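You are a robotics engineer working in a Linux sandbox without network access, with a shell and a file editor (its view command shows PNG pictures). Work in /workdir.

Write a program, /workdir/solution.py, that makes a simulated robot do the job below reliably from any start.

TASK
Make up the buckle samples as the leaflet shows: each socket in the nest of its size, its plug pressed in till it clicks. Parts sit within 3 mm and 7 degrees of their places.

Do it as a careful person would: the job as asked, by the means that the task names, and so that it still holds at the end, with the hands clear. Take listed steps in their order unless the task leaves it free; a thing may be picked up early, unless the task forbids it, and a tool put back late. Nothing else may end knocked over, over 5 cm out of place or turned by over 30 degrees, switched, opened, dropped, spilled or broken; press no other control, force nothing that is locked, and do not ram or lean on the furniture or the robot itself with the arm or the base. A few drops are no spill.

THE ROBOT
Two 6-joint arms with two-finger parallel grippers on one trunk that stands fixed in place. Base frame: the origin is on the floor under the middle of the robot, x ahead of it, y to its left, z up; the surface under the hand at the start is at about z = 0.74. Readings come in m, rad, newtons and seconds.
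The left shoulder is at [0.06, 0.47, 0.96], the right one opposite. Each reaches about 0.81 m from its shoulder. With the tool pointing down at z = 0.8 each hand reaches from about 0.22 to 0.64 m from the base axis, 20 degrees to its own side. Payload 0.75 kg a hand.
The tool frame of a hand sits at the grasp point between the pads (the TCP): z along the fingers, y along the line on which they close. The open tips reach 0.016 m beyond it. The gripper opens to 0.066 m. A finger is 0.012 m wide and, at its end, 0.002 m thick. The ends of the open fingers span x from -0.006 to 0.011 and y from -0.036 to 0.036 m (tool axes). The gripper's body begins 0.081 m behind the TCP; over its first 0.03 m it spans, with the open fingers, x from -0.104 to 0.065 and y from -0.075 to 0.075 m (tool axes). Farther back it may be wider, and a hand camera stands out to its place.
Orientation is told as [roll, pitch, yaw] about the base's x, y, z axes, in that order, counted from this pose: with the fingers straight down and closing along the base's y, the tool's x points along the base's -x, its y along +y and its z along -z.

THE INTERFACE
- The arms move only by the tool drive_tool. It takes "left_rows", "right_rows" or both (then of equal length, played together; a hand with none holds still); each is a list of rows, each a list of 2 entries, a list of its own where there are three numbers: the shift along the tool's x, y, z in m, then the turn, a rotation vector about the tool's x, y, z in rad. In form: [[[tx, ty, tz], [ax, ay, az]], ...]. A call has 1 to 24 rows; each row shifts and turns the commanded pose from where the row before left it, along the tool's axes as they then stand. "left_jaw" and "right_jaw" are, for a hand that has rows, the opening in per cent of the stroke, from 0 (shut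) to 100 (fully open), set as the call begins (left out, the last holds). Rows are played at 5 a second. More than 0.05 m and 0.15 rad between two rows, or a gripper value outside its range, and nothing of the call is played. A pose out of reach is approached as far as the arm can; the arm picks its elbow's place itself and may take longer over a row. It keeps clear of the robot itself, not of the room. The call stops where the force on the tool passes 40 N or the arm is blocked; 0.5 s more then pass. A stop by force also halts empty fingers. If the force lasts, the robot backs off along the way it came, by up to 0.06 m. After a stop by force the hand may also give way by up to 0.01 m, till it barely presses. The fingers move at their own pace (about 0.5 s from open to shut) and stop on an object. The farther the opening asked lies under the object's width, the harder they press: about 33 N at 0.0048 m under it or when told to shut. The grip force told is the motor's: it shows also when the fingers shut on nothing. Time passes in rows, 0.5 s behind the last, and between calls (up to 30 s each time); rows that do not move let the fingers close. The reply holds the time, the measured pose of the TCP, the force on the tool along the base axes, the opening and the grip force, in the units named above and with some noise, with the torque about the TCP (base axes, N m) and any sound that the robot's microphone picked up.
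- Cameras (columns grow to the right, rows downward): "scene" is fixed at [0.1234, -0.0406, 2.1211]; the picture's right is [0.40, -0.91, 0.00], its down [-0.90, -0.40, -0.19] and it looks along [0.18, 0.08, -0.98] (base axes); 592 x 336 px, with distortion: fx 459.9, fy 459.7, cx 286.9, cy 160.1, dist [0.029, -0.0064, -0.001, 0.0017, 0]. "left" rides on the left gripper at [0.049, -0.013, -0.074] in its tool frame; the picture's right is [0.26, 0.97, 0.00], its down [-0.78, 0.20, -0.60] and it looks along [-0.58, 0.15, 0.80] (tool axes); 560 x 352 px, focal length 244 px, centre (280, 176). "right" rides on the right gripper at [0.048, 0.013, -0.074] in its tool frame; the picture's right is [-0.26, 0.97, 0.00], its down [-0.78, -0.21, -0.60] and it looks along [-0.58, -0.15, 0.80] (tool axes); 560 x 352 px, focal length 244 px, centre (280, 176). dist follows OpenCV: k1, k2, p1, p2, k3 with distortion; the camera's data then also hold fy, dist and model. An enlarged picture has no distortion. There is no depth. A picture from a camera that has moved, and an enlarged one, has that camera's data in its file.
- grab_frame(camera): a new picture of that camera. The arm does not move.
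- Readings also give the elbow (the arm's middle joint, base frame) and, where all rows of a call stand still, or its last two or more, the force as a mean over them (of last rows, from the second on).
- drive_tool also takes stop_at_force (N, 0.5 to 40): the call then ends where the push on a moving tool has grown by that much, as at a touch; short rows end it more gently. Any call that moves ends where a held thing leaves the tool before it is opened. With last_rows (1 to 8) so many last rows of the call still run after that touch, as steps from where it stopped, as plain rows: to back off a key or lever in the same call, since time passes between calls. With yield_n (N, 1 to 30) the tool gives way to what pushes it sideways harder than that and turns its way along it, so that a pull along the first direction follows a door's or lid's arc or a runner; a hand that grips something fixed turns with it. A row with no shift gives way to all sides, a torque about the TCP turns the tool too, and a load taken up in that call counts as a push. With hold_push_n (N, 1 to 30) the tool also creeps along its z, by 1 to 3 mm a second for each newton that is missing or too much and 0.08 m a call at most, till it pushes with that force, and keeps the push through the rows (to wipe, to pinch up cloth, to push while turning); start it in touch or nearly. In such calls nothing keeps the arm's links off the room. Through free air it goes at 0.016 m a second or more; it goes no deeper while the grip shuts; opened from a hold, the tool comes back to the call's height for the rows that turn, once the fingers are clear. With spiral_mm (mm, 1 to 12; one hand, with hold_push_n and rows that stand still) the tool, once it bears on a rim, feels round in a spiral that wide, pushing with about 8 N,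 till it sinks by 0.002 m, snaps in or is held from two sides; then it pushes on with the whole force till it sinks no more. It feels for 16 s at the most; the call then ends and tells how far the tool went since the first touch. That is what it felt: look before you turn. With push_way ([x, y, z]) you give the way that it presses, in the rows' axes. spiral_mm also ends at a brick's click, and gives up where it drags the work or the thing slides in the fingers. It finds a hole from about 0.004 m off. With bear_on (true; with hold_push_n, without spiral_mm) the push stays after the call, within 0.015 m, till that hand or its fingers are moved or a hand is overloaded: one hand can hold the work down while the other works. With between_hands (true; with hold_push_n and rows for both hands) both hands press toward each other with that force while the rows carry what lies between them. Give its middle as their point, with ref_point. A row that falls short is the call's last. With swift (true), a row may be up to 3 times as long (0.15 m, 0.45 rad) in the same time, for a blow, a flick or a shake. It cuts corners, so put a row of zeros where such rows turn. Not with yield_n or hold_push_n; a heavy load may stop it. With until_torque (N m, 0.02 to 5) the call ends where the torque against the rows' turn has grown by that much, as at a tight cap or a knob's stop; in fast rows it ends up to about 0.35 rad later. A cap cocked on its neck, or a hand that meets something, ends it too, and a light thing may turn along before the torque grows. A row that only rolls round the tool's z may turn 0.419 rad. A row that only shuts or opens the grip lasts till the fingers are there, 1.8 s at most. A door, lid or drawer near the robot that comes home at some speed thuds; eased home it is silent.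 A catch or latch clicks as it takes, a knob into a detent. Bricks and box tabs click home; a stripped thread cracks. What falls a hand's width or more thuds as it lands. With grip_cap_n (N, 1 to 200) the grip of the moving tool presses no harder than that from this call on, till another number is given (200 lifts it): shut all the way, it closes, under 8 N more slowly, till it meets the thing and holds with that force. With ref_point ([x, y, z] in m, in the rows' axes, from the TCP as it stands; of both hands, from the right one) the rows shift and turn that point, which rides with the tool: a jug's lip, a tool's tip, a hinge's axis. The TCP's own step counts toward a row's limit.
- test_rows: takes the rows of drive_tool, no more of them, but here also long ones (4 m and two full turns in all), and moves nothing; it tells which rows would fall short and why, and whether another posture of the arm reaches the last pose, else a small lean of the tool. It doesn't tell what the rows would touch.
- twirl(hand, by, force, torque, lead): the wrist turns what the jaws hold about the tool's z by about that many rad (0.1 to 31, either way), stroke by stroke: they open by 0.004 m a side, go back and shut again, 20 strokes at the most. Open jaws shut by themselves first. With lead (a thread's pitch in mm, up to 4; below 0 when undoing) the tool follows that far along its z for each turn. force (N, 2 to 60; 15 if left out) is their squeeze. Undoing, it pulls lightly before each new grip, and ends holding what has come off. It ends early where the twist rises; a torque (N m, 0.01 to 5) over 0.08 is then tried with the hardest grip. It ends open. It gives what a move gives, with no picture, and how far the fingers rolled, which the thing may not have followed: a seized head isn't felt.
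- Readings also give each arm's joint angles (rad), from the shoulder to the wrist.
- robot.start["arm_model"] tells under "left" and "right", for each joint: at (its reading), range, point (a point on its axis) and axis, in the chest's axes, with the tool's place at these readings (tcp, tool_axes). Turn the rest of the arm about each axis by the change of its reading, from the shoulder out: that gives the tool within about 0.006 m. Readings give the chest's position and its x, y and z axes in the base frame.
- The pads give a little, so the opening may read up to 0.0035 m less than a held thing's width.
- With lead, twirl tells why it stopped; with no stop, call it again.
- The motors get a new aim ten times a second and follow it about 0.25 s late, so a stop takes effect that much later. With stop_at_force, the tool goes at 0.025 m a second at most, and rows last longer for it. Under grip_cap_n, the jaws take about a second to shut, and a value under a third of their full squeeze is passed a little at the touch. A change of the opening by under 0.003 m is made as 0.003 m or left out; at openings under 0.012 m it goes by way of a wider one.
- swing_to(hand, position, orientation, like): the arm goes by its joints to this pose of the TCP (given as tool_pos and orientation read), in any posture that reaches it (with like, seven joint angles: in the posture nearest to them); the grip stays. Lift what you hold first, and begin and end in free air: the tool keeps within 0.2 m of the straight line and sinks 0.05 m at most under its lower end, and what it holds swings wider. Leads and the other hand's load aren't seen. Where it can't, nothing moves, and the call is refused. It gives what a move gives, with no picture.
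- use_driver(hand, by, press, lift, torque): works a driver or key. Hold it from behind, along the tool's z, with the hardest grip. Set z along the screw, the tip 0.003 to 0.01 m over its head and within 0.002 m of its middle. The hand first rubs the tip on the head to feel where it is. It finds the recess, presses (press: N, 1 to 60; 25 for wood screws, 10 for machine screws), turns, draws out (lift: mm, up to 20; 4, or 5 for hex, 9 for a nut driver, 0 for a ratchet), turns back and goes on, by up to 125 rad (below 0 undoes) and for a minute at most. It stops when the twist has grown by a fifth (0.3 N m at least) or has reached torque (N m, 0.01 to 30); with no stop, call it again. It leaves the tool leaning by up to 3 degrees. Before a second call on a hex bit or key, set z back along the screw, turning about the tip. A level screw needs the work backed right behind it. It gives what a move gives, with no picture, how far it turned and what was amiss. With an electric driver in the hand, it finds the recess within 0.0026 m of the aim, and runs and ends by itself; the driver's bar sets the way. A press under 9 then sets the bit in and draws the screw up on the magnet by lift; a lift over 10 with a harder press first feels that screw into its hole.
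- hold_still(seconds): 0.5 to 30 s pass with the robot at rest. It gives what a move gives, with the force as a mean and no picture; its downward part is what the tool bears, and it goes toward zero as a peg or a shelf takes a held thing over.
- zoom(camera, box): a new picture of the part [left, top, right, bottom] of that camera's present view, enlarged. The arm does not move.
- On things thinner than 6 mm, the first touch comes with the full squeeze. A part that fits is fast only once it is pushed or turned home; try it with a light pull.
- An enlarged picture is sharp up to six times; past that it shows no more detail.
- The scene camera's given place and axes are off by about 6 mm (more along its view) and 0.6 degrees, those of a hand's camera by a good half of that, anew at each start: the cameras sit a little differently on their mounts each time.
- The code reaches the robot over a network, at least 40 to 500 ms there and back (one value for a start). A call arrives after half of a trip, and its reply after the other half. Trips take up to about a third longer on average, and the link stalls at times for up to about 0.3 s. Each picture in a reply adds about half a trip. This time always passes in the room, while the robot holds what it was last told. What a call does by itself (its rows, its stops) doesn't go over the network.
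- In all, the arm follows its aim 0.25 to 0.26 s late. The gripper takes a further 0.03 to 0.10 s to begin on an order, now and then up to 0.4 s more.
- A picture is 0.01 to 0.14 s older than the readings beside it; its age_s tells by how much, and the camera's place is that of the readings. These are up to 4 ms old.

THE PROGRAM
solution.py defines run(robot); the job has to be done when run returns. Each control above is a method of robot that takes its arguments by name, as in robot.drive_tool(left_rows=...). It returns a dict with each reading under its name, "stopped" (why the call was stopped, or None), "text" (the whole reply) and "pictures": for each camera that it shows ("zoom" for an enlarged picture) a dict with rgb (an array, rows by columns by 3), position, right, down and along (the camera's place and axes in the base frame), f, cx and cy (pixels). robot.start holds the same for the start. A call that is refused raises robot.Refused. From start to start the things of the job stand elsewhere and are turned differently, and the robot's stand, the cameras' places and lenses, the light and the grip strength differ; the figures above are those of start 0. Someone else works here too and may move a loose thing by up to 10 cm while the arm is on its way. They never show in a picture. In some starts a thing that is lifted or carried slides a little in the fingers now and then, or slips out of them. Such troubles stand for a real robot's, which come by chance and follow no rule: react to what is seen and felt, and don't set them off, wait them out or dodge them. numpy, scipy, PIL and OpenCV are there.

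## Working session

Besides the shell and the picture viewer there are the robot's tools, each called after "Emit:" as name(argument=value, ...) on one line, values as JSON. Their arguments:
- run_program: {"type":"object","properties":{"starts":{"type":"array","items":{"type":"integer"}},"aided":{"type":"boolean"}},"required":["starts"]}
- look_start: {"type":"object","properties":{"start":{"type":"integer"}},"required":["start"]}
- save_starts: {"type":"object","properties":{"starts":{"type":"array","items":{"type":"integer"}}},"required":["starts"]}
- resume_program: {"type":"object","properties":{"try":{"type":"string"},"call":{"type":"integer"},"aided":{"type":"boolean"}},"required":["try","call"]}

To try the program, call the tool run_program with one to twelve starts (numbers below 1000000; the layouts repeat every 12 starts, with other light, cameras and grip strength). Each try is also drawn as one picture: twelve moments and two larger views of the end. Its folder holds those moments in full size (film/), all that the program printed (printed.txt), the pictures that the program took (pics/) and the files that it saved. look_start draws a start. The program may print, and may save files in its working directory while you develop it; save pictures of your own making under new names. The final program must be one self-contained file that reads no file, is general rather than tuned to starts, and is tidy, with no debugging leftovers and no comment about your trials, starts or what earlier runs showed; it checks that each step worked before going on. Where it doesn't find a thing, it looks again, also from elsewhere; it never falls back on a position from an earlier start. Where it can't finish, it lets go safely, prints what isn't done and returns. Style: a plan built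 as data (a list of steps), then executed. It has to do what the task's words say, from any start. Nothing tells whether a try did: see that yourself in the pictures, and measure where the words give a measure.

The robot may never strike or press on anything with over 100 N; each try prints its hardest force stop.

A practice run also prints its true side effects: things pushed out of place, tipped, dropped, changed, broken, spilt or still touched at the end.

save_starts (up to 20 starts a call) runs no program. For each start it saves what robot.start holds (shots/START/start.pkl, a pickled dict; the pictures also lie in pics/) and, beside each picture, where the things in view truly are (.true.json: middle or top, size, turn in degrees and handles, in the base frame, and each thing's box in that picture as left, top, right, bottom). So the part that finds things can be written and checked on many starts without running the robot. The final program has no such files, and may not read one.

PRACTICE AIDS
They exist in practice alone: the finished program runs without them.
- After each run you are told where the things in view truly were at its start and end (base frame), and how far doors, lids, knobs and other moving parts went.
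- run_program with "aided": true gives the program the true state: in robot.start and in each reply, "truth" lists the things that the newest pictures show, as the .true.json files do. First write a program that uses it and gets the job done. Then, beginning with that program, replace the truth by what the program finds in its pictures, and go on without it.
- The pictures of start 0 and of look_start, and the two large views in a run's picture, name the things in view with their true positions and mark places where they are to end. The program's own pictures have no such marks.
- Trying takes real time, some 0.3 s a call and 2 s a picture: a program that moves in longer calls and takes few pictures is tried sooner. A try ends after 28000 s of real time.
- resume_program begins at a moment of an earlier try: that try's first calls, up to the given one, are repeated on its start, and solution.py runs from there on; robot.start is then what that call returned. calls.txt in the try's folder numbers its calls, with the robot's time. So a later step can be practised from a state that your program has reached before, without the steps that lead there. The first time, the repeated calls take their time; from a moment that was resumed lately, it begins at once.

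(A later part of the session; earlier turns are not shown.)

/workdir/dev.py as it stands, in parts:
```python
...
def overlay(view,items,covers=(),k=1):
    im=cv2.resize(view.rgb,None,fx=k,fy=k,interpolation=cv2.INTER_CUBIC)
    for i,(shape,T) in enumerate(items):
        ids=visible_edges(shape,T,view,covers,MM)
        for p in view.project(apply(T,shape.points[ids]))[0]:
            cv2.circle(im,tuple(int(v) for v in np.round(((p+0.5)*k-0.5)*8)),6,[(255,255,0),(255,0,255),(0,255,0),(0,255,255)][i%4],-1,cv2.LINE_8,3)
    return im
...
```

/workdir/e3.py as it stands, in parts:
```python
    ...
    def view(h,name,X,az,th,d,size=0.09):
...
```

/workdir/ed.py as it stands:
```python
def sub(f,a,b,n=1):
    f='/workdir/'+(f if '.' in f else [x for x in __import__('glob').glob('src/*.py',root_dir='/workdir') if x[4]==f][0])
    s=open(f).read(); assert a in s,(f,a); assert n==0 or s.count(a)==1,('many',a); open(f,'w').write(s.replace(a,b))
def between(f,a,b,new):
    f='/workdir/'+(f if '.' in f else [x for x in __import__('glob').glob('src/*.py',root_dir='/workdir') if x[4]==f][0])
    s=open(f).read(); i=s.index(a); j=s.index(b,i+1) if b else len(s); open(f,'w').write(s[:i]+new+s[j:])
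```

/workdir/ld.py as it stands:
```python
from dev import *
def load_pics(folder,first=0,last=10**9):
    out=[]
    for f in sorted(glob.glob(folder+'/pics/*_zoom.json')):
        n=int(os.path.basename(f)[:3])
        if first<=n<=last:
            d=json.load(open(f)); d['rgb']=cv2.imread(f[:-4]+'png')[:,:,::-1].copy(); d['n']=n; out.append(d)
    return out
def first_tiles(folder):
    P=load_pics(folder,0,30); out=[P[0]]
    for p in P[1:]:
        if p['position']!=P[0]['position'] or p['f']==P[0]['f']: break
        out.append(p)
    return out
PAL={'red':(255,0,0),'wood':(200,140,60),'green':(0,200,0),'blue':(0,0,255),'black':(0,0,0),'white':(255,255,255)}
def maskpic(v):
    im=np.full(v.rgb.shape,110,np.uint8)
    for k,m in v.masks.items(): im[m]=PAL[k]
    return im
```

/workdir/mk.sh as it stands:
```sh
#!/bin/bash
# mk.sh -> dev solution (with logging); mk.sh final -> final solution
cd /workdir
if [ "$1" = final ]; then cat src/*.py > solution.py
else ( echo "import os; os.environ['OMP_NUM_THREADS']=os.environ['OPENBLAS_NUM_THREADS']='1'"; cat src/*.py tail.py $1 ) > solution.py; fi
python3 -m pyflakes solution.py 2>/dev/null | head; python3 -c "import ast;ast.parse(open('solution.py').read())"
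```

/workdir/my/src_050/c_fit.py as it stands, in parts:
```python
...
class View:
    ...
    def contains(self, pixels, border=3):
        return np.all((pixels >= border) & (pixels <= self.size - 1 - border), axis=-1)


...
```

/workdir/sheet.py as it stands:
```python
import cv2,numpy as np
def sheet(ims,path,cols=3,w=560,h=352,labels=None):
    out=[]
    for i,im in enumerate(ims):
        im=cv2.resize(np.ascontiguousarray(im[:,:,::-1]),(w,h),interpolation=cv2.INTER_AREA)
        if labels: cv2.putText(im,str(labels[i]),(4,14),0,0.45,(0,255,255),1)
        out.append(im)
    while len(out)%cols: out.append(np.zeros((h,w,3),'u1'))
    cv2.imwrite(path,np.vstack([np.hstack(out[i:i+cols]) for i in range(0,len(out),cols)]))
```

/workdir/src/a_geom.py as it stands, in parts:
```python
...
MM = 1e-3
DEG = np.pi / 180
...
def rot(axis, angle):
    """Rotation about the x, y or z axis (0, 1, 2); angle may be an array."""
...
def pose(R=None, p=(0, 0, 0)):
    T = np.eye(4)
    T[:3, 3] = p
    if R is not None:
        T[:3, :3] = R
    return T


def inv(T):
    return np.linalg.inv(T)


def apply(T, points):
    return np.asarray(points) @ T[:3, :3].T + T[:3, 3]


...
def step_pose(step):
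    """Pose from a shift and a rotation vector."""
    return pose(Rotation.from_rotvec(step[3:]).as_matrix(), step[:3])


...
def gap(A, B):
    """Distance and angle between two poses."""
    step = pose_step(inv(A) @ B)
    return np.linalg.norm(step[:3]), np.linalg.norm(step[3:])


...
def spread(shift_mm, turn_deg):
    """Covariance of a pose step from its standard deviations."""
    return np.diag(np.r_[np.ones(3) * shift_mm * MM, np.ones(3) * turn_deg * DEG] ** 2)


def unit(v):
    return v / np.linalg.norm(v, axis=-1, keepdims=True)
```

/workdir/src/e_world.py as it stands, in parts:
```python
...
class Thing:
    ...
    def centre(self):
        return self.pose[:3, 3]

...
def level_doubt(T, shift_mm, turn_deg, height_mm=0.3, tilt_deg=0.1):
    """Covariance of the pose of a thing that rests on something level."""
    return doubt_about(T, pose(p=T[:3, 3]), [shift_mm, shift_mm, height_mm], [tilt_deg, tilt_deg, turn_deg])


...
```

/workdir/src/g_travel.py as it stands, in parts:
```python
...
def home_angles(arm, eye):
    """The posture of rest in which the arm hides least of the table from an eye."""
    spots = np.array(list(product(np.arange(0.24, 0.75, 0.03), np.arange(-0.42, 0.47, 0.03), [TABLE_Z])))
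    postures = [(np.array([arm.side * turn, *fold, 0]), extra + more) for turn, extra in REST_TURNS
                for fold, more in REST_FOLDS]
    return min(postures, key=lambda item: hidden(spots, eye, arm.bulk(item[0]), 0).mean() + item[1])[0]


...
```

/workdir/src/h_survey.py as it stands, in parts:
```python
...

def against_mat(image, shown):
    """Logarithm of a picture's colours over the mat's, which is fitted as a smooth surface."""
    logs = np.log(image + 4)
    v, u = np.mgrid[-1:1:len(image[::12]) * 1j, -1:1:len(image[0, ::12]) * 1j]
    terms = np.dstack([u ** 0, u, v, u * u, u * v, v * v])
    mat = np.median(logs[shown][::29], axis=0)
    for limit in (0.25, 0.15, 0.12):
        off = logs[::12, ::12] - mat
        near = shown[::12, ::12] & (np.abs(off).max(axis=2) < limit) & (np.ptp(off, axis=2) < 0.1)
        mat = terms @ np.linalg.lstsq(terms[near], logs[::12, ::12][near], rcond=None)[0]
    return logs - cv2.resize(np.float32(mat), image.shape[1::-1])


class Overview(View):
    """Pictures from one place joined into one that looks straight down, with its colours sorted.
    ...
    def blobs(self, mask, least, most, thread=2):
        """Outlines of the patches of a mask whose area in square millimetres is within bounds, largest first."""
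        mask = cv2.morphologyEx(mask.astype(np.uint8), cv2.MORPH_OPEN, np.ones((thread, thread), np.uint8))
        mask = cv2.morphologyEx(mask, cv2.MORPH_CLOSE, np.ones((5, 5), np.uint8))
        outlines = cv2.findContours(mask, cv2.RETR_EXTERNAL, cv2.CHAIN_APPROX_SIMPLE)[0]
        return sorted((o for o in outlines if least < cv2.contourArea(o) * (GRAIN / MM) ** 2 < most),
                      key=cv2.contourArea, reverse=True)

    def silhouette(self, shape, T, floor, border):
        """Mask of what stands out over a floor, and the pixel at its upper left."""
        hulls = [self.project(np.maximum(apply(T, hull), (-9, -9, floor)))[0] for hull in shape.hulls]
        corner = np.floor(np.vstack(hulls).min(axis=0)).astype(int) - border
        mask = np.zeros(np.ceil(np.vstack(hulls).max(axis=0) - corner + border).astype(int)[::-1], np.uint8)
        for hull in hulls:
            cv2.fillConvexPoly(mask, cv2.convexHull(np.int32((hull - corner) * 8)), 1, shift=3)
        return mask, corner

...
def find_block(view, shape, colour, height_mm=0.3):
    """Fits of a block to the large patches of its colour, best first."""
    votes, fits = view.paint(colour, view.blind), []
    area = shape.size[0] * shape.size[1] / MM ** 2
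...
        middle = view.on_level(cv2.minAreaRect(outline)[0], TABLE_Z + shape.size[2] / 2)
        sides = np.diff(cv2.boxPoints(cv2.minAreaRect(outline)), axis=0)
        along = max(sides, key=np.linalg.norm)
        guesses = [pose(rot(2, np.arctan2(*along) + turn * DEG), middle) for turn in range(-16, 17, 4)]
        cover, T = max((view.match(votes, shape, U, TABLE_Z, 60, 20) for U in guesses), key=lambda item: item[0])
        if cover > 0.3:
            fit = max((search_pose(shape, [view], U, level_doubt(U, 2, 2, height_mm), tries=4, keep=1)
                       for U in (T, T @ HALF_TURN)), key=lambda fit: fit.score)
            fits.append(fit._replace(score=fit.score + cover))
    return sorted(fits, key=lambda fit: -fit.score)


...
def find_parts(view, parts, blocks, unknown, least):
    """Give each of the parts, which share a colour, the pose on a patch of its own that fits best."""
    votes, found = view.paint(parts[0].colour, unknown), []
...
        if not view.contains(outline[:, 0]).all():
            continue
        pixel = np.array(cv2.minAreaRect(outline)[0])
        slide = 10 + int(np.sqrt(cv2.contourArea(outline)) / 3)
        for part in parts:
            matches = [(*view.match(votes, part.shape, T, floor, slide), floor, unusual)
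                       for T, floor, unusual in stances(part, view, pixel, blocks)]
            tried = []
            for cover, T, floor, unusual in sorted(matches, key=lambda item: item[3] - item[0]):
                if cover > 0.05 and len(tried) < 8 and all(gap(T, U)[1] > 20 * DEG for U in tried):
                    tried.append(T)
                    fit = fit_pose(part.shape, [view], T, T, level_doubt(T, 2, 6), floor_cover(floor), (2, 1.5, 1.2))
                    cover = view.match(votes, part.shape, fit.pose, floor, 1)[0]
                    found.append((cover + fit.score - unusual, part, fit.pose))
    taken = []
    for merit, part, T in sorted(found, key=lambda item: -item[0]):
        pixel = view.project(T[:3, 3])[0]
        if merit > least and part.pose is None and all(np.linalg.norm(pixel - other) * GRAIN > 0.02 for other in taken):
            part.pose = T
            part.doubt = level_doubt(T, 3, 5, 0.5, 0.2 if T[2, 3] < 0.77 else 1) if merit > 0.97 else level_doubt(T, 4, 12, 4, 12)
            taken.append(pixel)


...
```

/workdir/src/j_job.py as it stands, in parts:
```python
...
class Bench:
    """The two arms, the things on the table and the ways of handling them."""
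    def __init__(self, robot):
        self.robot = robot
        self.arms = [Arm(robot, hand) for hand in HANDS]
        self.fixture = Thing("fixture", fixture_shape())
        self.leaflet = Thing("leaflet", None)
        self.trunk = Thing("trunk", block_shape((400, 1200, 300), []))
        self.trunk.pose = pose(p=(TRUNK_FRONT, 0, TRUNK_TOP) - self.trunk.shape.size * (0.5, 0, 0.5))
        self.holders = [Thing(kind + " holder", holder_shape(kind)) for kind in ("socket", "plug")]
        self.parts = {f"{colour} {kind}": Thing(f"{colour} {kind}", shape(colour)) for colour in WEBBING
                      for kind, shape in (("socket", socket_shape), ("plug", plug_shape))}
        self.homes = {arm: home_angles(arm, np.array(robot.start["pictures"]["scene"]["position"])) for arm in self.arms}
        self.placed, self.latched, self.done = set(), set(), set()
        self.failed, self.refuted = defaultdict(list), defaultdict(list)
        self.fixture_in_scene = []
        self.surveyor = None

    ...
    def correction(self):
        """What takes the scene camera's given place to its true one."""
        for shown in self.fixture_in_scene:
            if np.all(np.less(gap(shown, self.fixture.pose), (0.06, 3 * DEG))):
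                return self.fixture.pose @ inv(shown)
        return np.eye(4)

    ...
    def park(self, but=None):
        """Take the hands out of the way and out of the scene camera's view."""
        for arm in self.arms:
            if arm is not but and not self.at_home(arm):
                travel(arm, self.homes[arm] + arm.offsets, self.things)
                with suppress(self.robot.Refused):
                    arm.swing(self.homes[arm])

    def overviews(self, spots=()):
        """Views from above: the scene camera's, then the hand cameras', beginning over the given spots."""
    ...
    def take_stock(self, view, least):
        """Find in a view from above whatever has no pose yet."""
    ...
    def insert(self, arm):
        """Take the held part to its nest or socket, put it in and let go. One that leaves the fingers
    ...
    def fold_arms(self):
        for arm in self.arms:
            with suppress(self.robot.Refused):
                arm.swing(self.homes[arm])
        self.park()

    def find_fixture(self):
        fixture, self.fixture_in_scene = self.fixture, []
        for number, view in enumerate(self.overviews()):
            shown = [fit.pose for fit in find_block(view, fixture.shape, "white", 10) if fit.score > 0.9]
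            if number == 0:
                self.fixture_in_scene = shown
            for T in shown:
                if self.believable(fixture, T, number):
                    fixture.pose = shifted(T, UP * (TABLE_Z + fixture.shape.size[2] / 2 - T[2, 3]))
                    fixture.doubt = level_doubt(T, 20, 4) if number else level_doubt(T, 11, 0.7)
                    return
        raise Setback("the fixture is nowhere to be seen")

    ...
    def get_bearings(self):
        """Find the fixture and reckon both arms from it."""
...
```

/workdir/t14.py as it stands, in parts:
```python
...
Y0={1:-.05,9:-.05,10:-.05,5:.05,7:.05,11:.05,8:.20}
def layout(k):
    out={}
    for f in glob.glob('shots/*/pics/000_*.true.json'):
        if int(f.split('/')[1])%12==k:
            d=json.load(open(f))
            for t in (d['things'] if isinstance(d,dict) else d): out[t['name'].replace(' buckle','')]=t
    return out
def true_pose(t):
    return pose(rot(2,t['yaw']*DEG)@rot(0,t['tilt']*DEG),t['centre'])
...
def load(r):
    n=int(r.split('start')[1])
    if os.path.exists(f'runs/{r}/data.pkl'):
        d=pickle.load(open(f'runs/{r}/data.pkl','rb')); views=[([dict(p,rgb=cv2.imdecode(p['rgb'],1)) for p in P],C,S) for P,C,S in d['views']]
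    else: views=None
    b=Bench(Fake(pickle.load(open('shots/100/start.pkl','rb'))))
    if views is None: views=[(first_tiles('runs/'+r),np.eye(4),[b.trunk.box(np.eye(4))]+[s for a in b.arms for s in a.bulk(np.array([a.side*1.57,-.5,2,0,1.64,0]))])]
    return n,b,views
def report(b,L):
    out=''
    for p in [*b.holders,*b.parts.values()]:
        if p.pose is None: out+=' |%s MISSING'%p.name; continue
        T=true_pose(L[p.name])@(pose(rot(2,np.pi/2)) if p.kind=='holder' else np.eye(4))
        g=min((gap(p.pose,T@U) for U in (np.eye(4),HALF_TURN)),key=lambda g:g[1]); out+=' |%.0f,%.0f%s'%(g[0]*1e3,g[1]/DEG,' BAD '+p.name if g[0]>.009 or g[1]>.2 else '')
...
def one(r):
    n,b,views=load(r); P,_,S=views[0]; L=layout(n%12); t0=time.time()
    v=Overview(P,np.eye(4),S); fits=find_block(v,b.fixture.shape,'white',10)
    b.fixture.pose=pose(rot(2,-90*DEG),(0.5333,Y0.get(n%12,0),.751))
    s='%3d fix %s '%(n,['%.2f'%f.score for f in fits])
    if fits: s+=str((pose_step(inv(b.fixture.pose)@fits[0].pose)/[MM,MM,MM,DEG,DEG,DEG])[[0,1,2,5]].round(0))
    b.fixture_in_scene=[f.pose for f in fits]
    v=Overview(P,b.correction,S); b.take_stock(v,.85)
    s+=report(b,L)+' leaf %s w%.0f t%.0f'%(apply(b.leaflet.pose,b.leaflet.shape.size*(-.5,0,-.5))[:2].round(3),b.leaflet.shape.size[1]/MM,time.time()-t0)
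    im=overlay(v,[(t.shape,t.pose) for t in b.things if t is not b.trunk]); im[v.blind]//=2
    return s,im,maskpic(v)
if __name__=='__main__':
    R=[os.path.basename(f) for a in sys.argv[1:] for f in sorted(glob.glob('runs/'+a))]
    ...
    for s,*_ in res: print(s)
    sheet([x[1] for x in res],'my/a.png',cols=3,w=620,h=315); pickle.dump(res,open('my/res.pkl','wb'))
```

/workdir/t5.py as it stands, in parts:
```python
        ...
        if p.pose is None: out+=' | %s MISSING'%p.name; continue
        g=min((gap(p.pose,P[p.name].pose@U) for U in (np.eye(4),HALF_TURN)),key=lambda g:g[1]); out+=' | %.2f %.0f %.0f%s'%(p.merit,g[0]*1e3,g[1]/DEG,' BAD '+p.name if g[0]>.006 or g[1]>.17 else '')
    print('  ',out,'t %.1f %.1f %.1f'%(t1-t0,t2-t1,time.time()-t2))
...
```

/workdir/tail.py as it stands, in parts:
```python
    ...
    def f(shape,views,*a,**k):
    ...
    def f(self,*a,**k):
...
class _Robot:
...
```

```bash
cd /workdir; cat > /tmp/e.py <<'E'
import sys; sys.path.insert(0,'/workdir')
from ed import *
sub('h','''    for outline in view.blobs(view.masks[colour], 0.5 * area, 3 * area, 7):
''','''    for outline in filter(view.holds, view.blobs(view.masks[colour], 0.5 * area, 3 * area, 7)):
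''')
sub('h','''    for outline in view.blobs(view.masks[parts[0].colour] & ~unknown, 90, 7000)[:6]:
        if not view.contains(outline[:, 0]).all():
            continue
''','''    for outline in filter(view.holds, view.blobs(view.masks[parts[0].colour] & ~unknown, 90, 7000)[:6]):
''')
sub('h','''    def silhouette(''','''    def holds(self, outline):
        return self.contains(outline[:, 0]).all()

    def silhouette(''')
sub('j','(0.06, 3 * DEG)','(0.12, 4 * DEG)')
sub('j','''                    fixture.doubt = level_doubt(T, 20, 4) if number else level_doubt(T, 11, 0.7)
''','''                    steepness = unit(view.T[:3, 3] - fixture.centre)[2]
                    fixture.doubt = level_doubt(T, 25, 4) if number else level_doubt(T, 10 / steepness ** 2, 0.7 / steepness)
''')
E
python3 /tmp/e.py; python3 t14.py '055_start171' '055_start102' '055_start164'
cat > e19.py <<'E'

def run(robot):
    r=_Robot(robot); b=Bench(r); data=dict(views=[])
    b.fold_arms()
    init=Overview.__init__
    def spy(self,pictures,correction,solids):
        data['views'].append(([dict(p,rgb=cv2.imencode('.png',p['rgb'])[1]) for p in pictures],correction,solids))
    b.get_bearings()
    Overview.__init__=spy
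    for v in b.overviews(): pass
    b.park()
    _pk.dump(data,open('data.pkl','wb')); print(len(data['views']),b.fixture.centre.round(4),len(b.refuted[b.fixture]))
E
./mk.sh e19.py
```

```text
171 fix ['1.26'] [-61.  11.  -7.  -0.] |8,1 |23,1 BAD plug holder |9,0 |9,0 |4,1 |23,0 BAD red plug |19,3 BAD blue socket |20,0 BAD blue plug |12,3 BAD green socket |19,0 BAD green plug |6,4 |18,1 BAD black plug leaf [ 0.732 -0.065] w460 t11
102 fix ['1.27'] [-1. -2.  5. -1.] |1,0 |1,0 |1,2 |2,1 |1,0 |1,0 |0,1 |1,1 |1,0 |2,1 |6,90 BAD black socket |2,1 leaf [0.739 0.003] w460 t9
164 fix ['1.36'] [-1.  5. 26. -0.] |1,0 |0,0 |1,0 |1,0 |1,0 |1,0 |0,0 |1,0 |1,1 |0,0 |2,0 |2,0 leaf [0.725 0.212] w460 t11
```

Emit:
run_program(starts=[171,35,153,164], aided=true)

```text
start 171: the program ran to its end; ended at 103 s after 48 calls; force stops 0; side effects: none; picture: runs/056_start171/film.png
truly, at the start (base frame, m): white buckle socket middle [0.43, -0.019, 0.76], turned 54.0 degrees; red buckle socket middle [0.438, 0.129, 0.761], turned 158.0 degrees; blue buckle socket middle [0.506, 0.359, 0.762], turned 36.0 degrees; green buckle socket middle [0.29, 0.099, 0.764], turned 148.0 degrees; black buckle socket middle [0.63, 0.146, 0.766], turned -64.0 degrees; white buckle plug middle [0.621, -0.03, 0.745], turned -165.0 degrees; blue buckle plug middle [0.661, -0.274, 0.778], turned -102.0 degrees; green buckle plug middle [0.52, -0.243, 0.777], turned -102.0 degrees; black buckle plug middle [0.614, -0.264, 0.774], turned -102.0 degrees; socket holder middle [0.551, 0.245, 0.748], turned -90.0 degrees
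truly, at the end (base frame, m): white buckle socket middle [0.43, -0.019, 0.76], turned 54.0 degrees; red buckle socket middle [0.438, 0.129, 0.761], turned 158.0 degrees; blue buckle socket middle [0.506, 0.359, 0.762], turned 36.0 degrees; green buckle socket middle [0.29, 0.099, 0.764], turned 148.0 degrees; black buckle socket middle [0.63, 0.146, 0.766], turned -64.0 degrees; white buckle plug middle [0.621, -0.03, 0.745], turned -165.0 degrees; red buckle plug middle [0.41, -0.256, 0.746], turned 179.0 degrees; blue buckle plug middle [0.661, -0.274, 0.778], turned -102.0 degrees; green buckle plug middle [0.52, -0.243, 0.777], turned -102.0 degrees; black buckle plug middle [0.614, -0.264, 0.774], turned -102.0 degrees
6 [ 0.5311 -0.0073  0.751 ] 0

start 35: the program ran to its end; ended at 104 s after 61 calls; force stops 0; side effects: none; picture: runs/056_start35/film.png
truly, at the start (base frame, m): white buckle socket middle [0.309, 0.193, 0.76], turned 27.0 degrees; red buckle socket middle [0.401, 0.06, 0.761], turned -25.0 degrees; blue buckle socket middle [0.447, -0.023, 0.762], turned 112.0 degrees; green buckle socket middle [0.657, 0.1, 0.764], turned 96.0 degrees; black buckle socket middle [0.447, 0.156, 0.766], turned -166.0 degrees; white buckle plug middle [0.389, -0.117, 0.745], turned -157.0 degrees; red buckle plug middle [0.515, -0.275, 0.746], turned -84.0 degrees; blue buckle plug middle [0.683, -0.159, 0.778], turned -82.0 degrees; green buckle plug middle [0.54, -0.18, 0.777], turned -82.0 degrees; black buckle plug middle [0.635, -0.166, 0.774], turned -82.0 degrees; socket holder middle [0.551, 0.295, 0.748], turned -90.0 degrees
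truly, at the end (base frame, m): white buckle socket middle [0.309, 0.193, 0.76], turned 27.0 degrees; red buckle socket middle [0.401, 0.06, 0.761], turned -25.0 degrees; blue buckle socket middle [0.447, -0.023, 0.762], turned 112.0 degrees; green buckle socket middle [0.657, 0.1, 0.764], turned 96.0 degrees; black buckle socket middle [0.447, 0.156, 0.766], turned -166.0 degrees; white buckle plug middle [0.389, -0.117, 0.745], turned -157.0 degrees; red buckle plug middle [0.515, -0.275, 0.746], turned -84.0 degrees; blue buckle plug middle [0.683, -0.159, 0.778], turned -82.0 degrees; green buckle plug middle [0.54, -0.18, 0.777], turned -82.0 degrees; black buckle plug middle [0.635, -0.166, 0.774], turned -82.0 degrees
6 [0.5274 0.05   0.751 ] 0

start 153: the program ran to its end; ended at 92 s after 51 calls; force stops 0; side effects: none; picture: runs/056_start153/film.png
truly, at the start (base frame, m): white buckle socket middle [0.476, 0.266, 0.76], turned 179.0 degrees; red buckle socket middle [0.597, 0.3, 0.761], turned 127.0 degrees; blue buckle socket middle [0.358, 0.261, 0.762], turned 176.0 degrees; green buckle socket middle [0.408, 0.143, 0.764], turned -155.0 degrees; black buckle socket middle [0.593, 0.098, 0.766], turned -87.0 degrees; white buckle plug middle [0.45, -0.174, 0.745], turned -60.0 degrees; red buckle plug middle [0.432, -0.094, 0.746], turned -103.0 degrees; blue buckle plug middle [0.641, -0.369, 0.778], turned -119.0 degrees; green buckle plug middle [0.515, -0.3, 0.777], turned -119.0 degrees; black buckle plug middle [0.599, -0.346, 0.774], turned -119.0 degrees; socket holder middle [0.551, 0.195, 0.748], turned -90.0 degrees; plug holder middle [0.557, -0.323, 0.758], turned -119.0 degrees
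truly, at the end (base frame, m): white buckle socket middle [0.476, 0.266, 0.76], turned 179.0 degrees; red buckle socket middle [0.597, 0.3, 0.761], turned 127.0 degrees; blue buckle socket middle [0.358, 0.261, 0.762], turned 176.0 degrees; green buckle socket middle [0.408, 0.143, 0.764], turned -155.0 degrees; black buckle socket middle [0.593, 0.098, 0.766], turned -87.0 degrees; white buckle plug middle [0.45, -0.174, 0.745], turned -60.0 degrees; red buckle plug middle [0.432, -0.094, 0.746], turned -103.0 degrees; blue buckle plug middle [0.641, -0.369, 0.778], turned -119.0 degrees; green buckle plug middle [0.515, -0.3, 0.777], turned -119.0 degrees; black buckle plug middle [0.599, -0.346, 0.774], turned -119.0 degrees
6 [ 0.5328 -0.0532  0.751 ] 0

start 164: the program ran to its end; ended at 136 s after 67 calls; force stops 0; side effects: none; picture: runs/056_start164/film.png
truly, at the start (base frame, m): white buckle socket middle [0.442, 0.211, 0.76], turned -57.0 degrees; red buckle socket middle [0.317, 0.389, 0.761], turned -161.0 degrees; blue buckle socket middle [0.656, 0.212, 0.762], turned -163.0 degrees; green buckle socket middle [0.649, 0.491, 0.764], turned -88.0 degrees; black buckle socket middle [0.316, 0.16, 0.766], turned -41.0 degrees; white buckle plug middle [0.476, 0.282, 0.745], turned 141.0 degrees; red buckle plug middle [0.363, 0.045, 0.746], turned 124.0 degrees; blue buckle plug middle [0.648, -0.018, 0.778], turned -67.0 degrees; green buckle plug middle [0.515, -0.074, 0.777], turned -67.0 degrees; black buckle plug middle [0.604, -0.037, 0.774], turned -67.0 degrees; socket holder middle [0.529, 0.429, 0.748], turned -71.0 degrees; plug holder middle [0.559, -0.056, 0.758], turned -67.0 degrees
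truly, at the end (base frame, m): white buckle socket middle [0.442, 0.211, 0.76], turned -57.0 degrees; red buckle socket middle [0.317, 0.389, 0.761], turned -161.0 degrees; blue buckle socket middle [0.656, 0.212, 0.762], turned -163.0 degrees; green buckle socket middle [0.649, 0.491, 0.764], turned -88.0 degrees; black buckle socket middle [0.316, 0.16, 0.766], turned -41.0 degrees; white buckle plug middle [0.476, 0.282, 0.745], turned 141.0 degrees; red buckle plug middle [0.363, 0.045, 0.746], turned 124.0 degrees; blue buckle plug middle [0.648, -0.018, 0.778], turned -67.0 degrees; green buckle plug middle [0.515, -0.074, 0.777], turned -67.0 degrees; black buckle plug middle [0.604, -0.037, 0.774], turned -67.0 degrees
6 [0.5263 0.2035 0.751 ] 0
```

```bash
cd /workdir; cat > /tmp/e.py <<'E'
import sys; sys.path.insert(0,'/workdir')
from ed import *
sub('h','''def against_mat(''','''def camera_correction(eye, shown, true):
    """The likeliest small move of a camera by which points lie on the lines of sight where it showed them."""
    sights = shown - eye
    across = np.eye(3) - unit(sights)[:, :, None] * unit(sights)[:, None]
    turning = np.cross(sights[:, None], np.eye(3))
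    J = np.concatenate([across, across @ turning], axis=2).reshape(-1, 6)
    miss = (across @ (true - shown)[..., None]).ravel()
    step = np.linalg.solve(J.T @ J + (0.5 * MM) ** 2 * inv(spread(8, 0.6)), J.T @ miss)
    return pose(p=eye) @ step_pose(step) @ pose(p=-eye)


def against_mat(''')
sub('j','''                return self.fixture.pose @ inv(shown)
''','''                return camera_correction(self.eye, apply(shown, self.fixture.shape.corners), self.fixture.corners)
''')
sub('j','''        self.homes = {arm: home_angles(arm, np.array(robot.start["pictures"]["scene"]["position"])) for arm in self.arms}
''','''        self.eye = np.array(robot.start["pictures"]["scene"]["position"])
        self.homes = {arm: home_angles(arm, self.eye) for arm in self.arms}
''')
sub('t14.py',"n,b,views=load(r); P,_,S=views[0];","n,b,views=load(r); P,_,S=views[0]; b.eye=np.array(P[0]['position']);")
E
python3 /tmp/e.py; python3 - <<'E'
from dev import *
s=np.array([.3,.2,-1]); w=np.array([.01,.02,.03]); print(np.cross(s[None,None],np.eye(3))[0]@w, np.cross(w,s))
E
python3 t14.py '055_*' '050_start2[45]' '050_start3[03]'
```

```text
[-0.026  0.019 -0.004] [-0.026  0.019 -0.004]
100 fix ['1.61'] [ 5. 12.  6. -0.] |1,0 |0,0 |2,8 |1,0 |2,0 |0,180 BAD red plug |3,1 |3,7 |1,0 |1,0 |0,1 |1,0 leaf [ 0.676 -0.068] w460 t18
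102 fix ['1.27'] [-1. -2.  5. -1.] |1,0 |1,0 |1,2 |1,1 |1,0 |1,0 |0,1 |1,1 |1,0 |2,1 |6,90 BAD black socket |2,1 leaf [0.739 0.003] w460 t15
104 fix ['1.51'] [-10.  -9.   9.   0.] |2,0 |0,0 |1,8 |1,0 |0,0 |0,0 |1,1 |1,1 |2,1 |0,1 |1,2 |1,1 leaf [0.725 0.209] w460 t19
125 fix ['1.41'] [ 6.  5. 11.  0.] |1,0 |1,0 |0,4 |2,0 |1,1 |1,0 |1,1 |1,1 |1,0 |1,1 |2,0 |2,1 leaf [0.724 0.031] w460 t8
133 fix ['1.58'] [-7.  4.  4. -0.] |1,0 |1,0 |2,1 |1,1 |0,0 |1,1 |1,1 |2,1 |1,1 |1,1 |1,0 |1,1 leaf [ 0.733 -0.065] w460 t15
148 fix ['1.50'] [ 7.  1. -2. -0.] |2,0 |1,0 |1,1 |2,7 |1,1 |red plug MISSING |3,1 |1,0 |1,2 |4,0 |1,1 |1,0 leaf [ 0.673 -0.088] w460 t17
153 fix ['1.43'] [ -3.   1. -10.   0.] |1,0 |1,0 |1,1 |1,0 |1,4 |1,0 |1,1 |1,1 |1,1 |1,0 |black socket MISSING |1,0 leaf [ 0.727 -0.031] w460 t16
164 fix ['1.36'] [-1.  5. 26. -0.] |1,0 |0,0 |0,0 |1,0 |1,0 |1,0 |0,0 |1,0 |1,1 |0,1 |1,0 |1,0 leaf [0.725 0.212] w460 t14
171 fix ['1.26'] [-61.  11.  -7.  -0.] |7,1 |22,0 BAD plug holder |9,0 |8,0 |4,1 |22,0 BAD red plug |17,2 BAD blue socket |20,0 BAD blue plug |10,2 BAD green socket |20,0 BAD green plug |5,3 |22,3 BAD black plug leaf [ 0.729 -0.066] w460 t19
 26 fix ['1.42'] [ 1. -7.  7. -0.] |1,0 |1,0 |1,1 |2,0 |1,0 |1,1 |1,1 |2,0 |1,0 |1,0 |0,0 |2,0 leaf [0.735 0.041] w460 t14
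 28 fix ['1.37'] [ -3. -16.   4.  -0.] |1,0 |1,1 |0,2 |2,0 |2,1 |red plug MISSING |1,0 |4,0 |0,1 |2,1 |1,0 |12,0 BAD black plug leaf [ 0.673 -0.088] w460 t16
 35 fix ['1.39'] [-7.  0.  6.  1.] |1,0 |1,0 |1,0 |1,0 |1,0 |1,0 |0,1 |1,1 |1,1 |1,0 |0,1 |black plug MISSING leaf [0.743 0.046] w460 t17
 24 fix ['1.43'] [-3.  5. 12.  0.] |1,0 |1,0 |1,1 |1,0 |0,1 |1,1 |1,0 |2,5 |1,1 |1,0 |1,1 |1,0 leaf [ 0.722 -0.036] w460 t14
 25 fix ['1.43'] [10.  2. -1.  1.] |1,0 |1,0 |2,0 |1,0 |0,1 |1,0 |1,1 |2,0 |1,1 |1,0 |2,0 |2,0 leaf [ 0.734 -0.073] w460 t12
 30 fix ['1.41'] [ 5. -5. 14.  0.] |1,0 |1,0 |1,1 |1,0 |1,0 |1,0 |1,1 |1,1 |1,1 |1,1 |4,8 |2,1 leaf [0.739 0.005] w460 t11
 33 fix ['1.53'] [ 14. -14.   8.  -0.] |1,0 |1,0 |2,1 |1,0 |1,0 |1,0 |1,1 |2,0 |1,1 |1,0 |1,0 |2,0 leaf [ 0.724 -0.04 ] w460 t9
```

```bash
cd /workdir; cat > t15.py <<'E'
from t14 import *
def one(a):
    r,k=a; n,b,views=load(r); P,C,S=views[k]; L=layout(n%12); t0=time.time()
    b.fixture.pose=pose(rot(2,-90*DEG),(0.5333,Y0.get(n%12,0),.751))
    v=Overview(P,C,S); fits=find_block(v,b.fixture.shape,'white',10)
    for h in b.holders: h.pose=true_pose(L[h.name])@pose(rot(2,np.pi/2))
    b.take_stock(v,.85)
    s='%3d.%d eye %s n%d fix %s'%(n,k,v.T[:3,3].round(2),len(P),['%.2f %.0f'%(f.score,gap(f.pose,b.fixture.pose)[0]*1e3) for f in fits])
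    import re
    s+=re.sub(r'\|[a-z ]+ MISSING','|-',report(b,L))[9:]+' t%.0f'%(time.time()-t0)
    im=overlay(v,[(t.shape,t.pose) for t in b.things if t is not b.trunk]); im[v.blind]//=2
    return s,im,maskpic(v)
if __name__=='__main__':
    R=[(os.path.basename(f),k) for a in sys.argv[1:] for f in sorted(glob.glob('runs/'+a)) for k in range(1,6)]
    with Pool(2) as p: res=p.map(one,R)
    for s,*_ in res: print(s)
    sheet([x[1] for x in res][:10],'my/a.png',cols=3,w=620,h=315); pickle.dump(res,open('my/res.pkl','wb'))
E
python3 t15.py '056_*'
```

```text
153.1 eye [0.41 0.38 1.03] n2 fix ['1.34 16']0 |9,26 BAD white socket |2,0 |5,0 |2,1 |4,1 |- |1,3 |- |3,1 |49,101 BAD black plug t7
153.2 eye [0.41 0.2  1.07] n3 fix ['0.82 3']0 |5,2 |- |- |- |- |- |- |- |4,1 |- t3
153.3 eye [ 0.4  -0.2   1.06] n3 fix ['1.17 3']0 |- |- |4,7 |1,1 |- |- |- |- |6,13 BAD black socket |- t4
153.4 eye [ 0.37 -0.25  1.03] n2 fix []0 |- |- |- |- |- |9,0 |- |4,0 |- |7,0 t3
153.5 eye [ 0.22 -0.12  1.03] n2 fix ['0.76 3']0 |- |3,0 |- |2,0 |- |91,90 BAD blue plug |1,4 |6,0 |- |- t5
164.1 eye [0.41 0.38 1.03] n2 fix ['1.55 9']0 |8,2 |8,0 |- |- |- |4,2 |- |4,0 |- |- t5
164.2 eye [0.41 0.2  1.08] n3 fix ['1.43 9']0 |8,1 |9,0 BAD white plug |- |- |- |11,2 BAD blue plug |- |- |- |14,4 BAD black plug t4
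164.3 eye [ 0.39 -0.21  1.06] n3 fix ['1.51 10']0 |- |10,1 BAD white plug |- |- |11,2 BAD blue socket |9,1 |13,0 BAD green socket |7,0 |- |8,1 t7
164.4 eye [ 0.37 -0.24  1.04] n2 fix []0 |- |- |- |- |- |- |1110,90 BAD green socket |- |- |- t2
164.5 eye [ 0.21 -0.12  1.03] n2 fix []0 |- |- |- |6,0 |218,119 BAD blue socket |- |570,114 BAD green socket |6,1 |- |- t5
171.1 eye [0.41 0.37 1.03] n2 fix ['1.23 23']0 |8,1 |10,0 BAD white plug |8,3 |8,1 |9,1 BAD blue socket |- |- |- |- |- t8
171.2 eye [0.41 0.2  1.07] n3 fix ['0.95 9']0 |- |10,0 BAD white plug |6,11 |- |- |- |- |- |10,1 BAD black socket |- t5
171.3 eye [ 0.39 -0.2   1.07] n3 fix ['1.28 7']0 |- |8,1 |- |- |5,3 |- |- |- |8,5 |- t4
171.4 eye [ 0.37 -0.25  1.04] n2 fix []0 |- |- |- |7,1 |- |- |- |8,1 |- |- t3
171.5 eye [ 0.22 -0.12  1.03] n2 fix []0 |- |7,2 |388,92 BAD red socket |- |664,95 BAD blue socket |- |426,90 BAD green socket |6,1 |- |- t5
 35.1 eye [0.41 0.37 1.03] n2 fix ['1.58 5']0 |- |4,0 |5,3 |- |5,0 |- |8,2 |- |5,0 |- t7
 35.2 eye [0.41 0.2  1.07] n3 fix ['1.21 7']0 |- |- |- |- |- |10,2 BAD blue plug |8,3 |- |7,0 |9,2 t3
 35.3 eye [ 0.4  -0.21  1.06] n3 fix ['1.40 7']0 |- |5,1 |- |- |- |7,1 |6,2 |- |- |- t6
 35.4 eye [ 0.37 -0.24  1.03] n2 fix []0 |511,93 BAD white socket |- |- |5,0 |- |- |- |6,0 |- |- t2
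 35.5 eye [ 0.21 -0.12  1.03] n2 fix []0 |- |4,0 |5,0 |5,0 |281,93 BAD blue socket |- |302,110 BAD green socket |5,0 |7,6 |- t7
```

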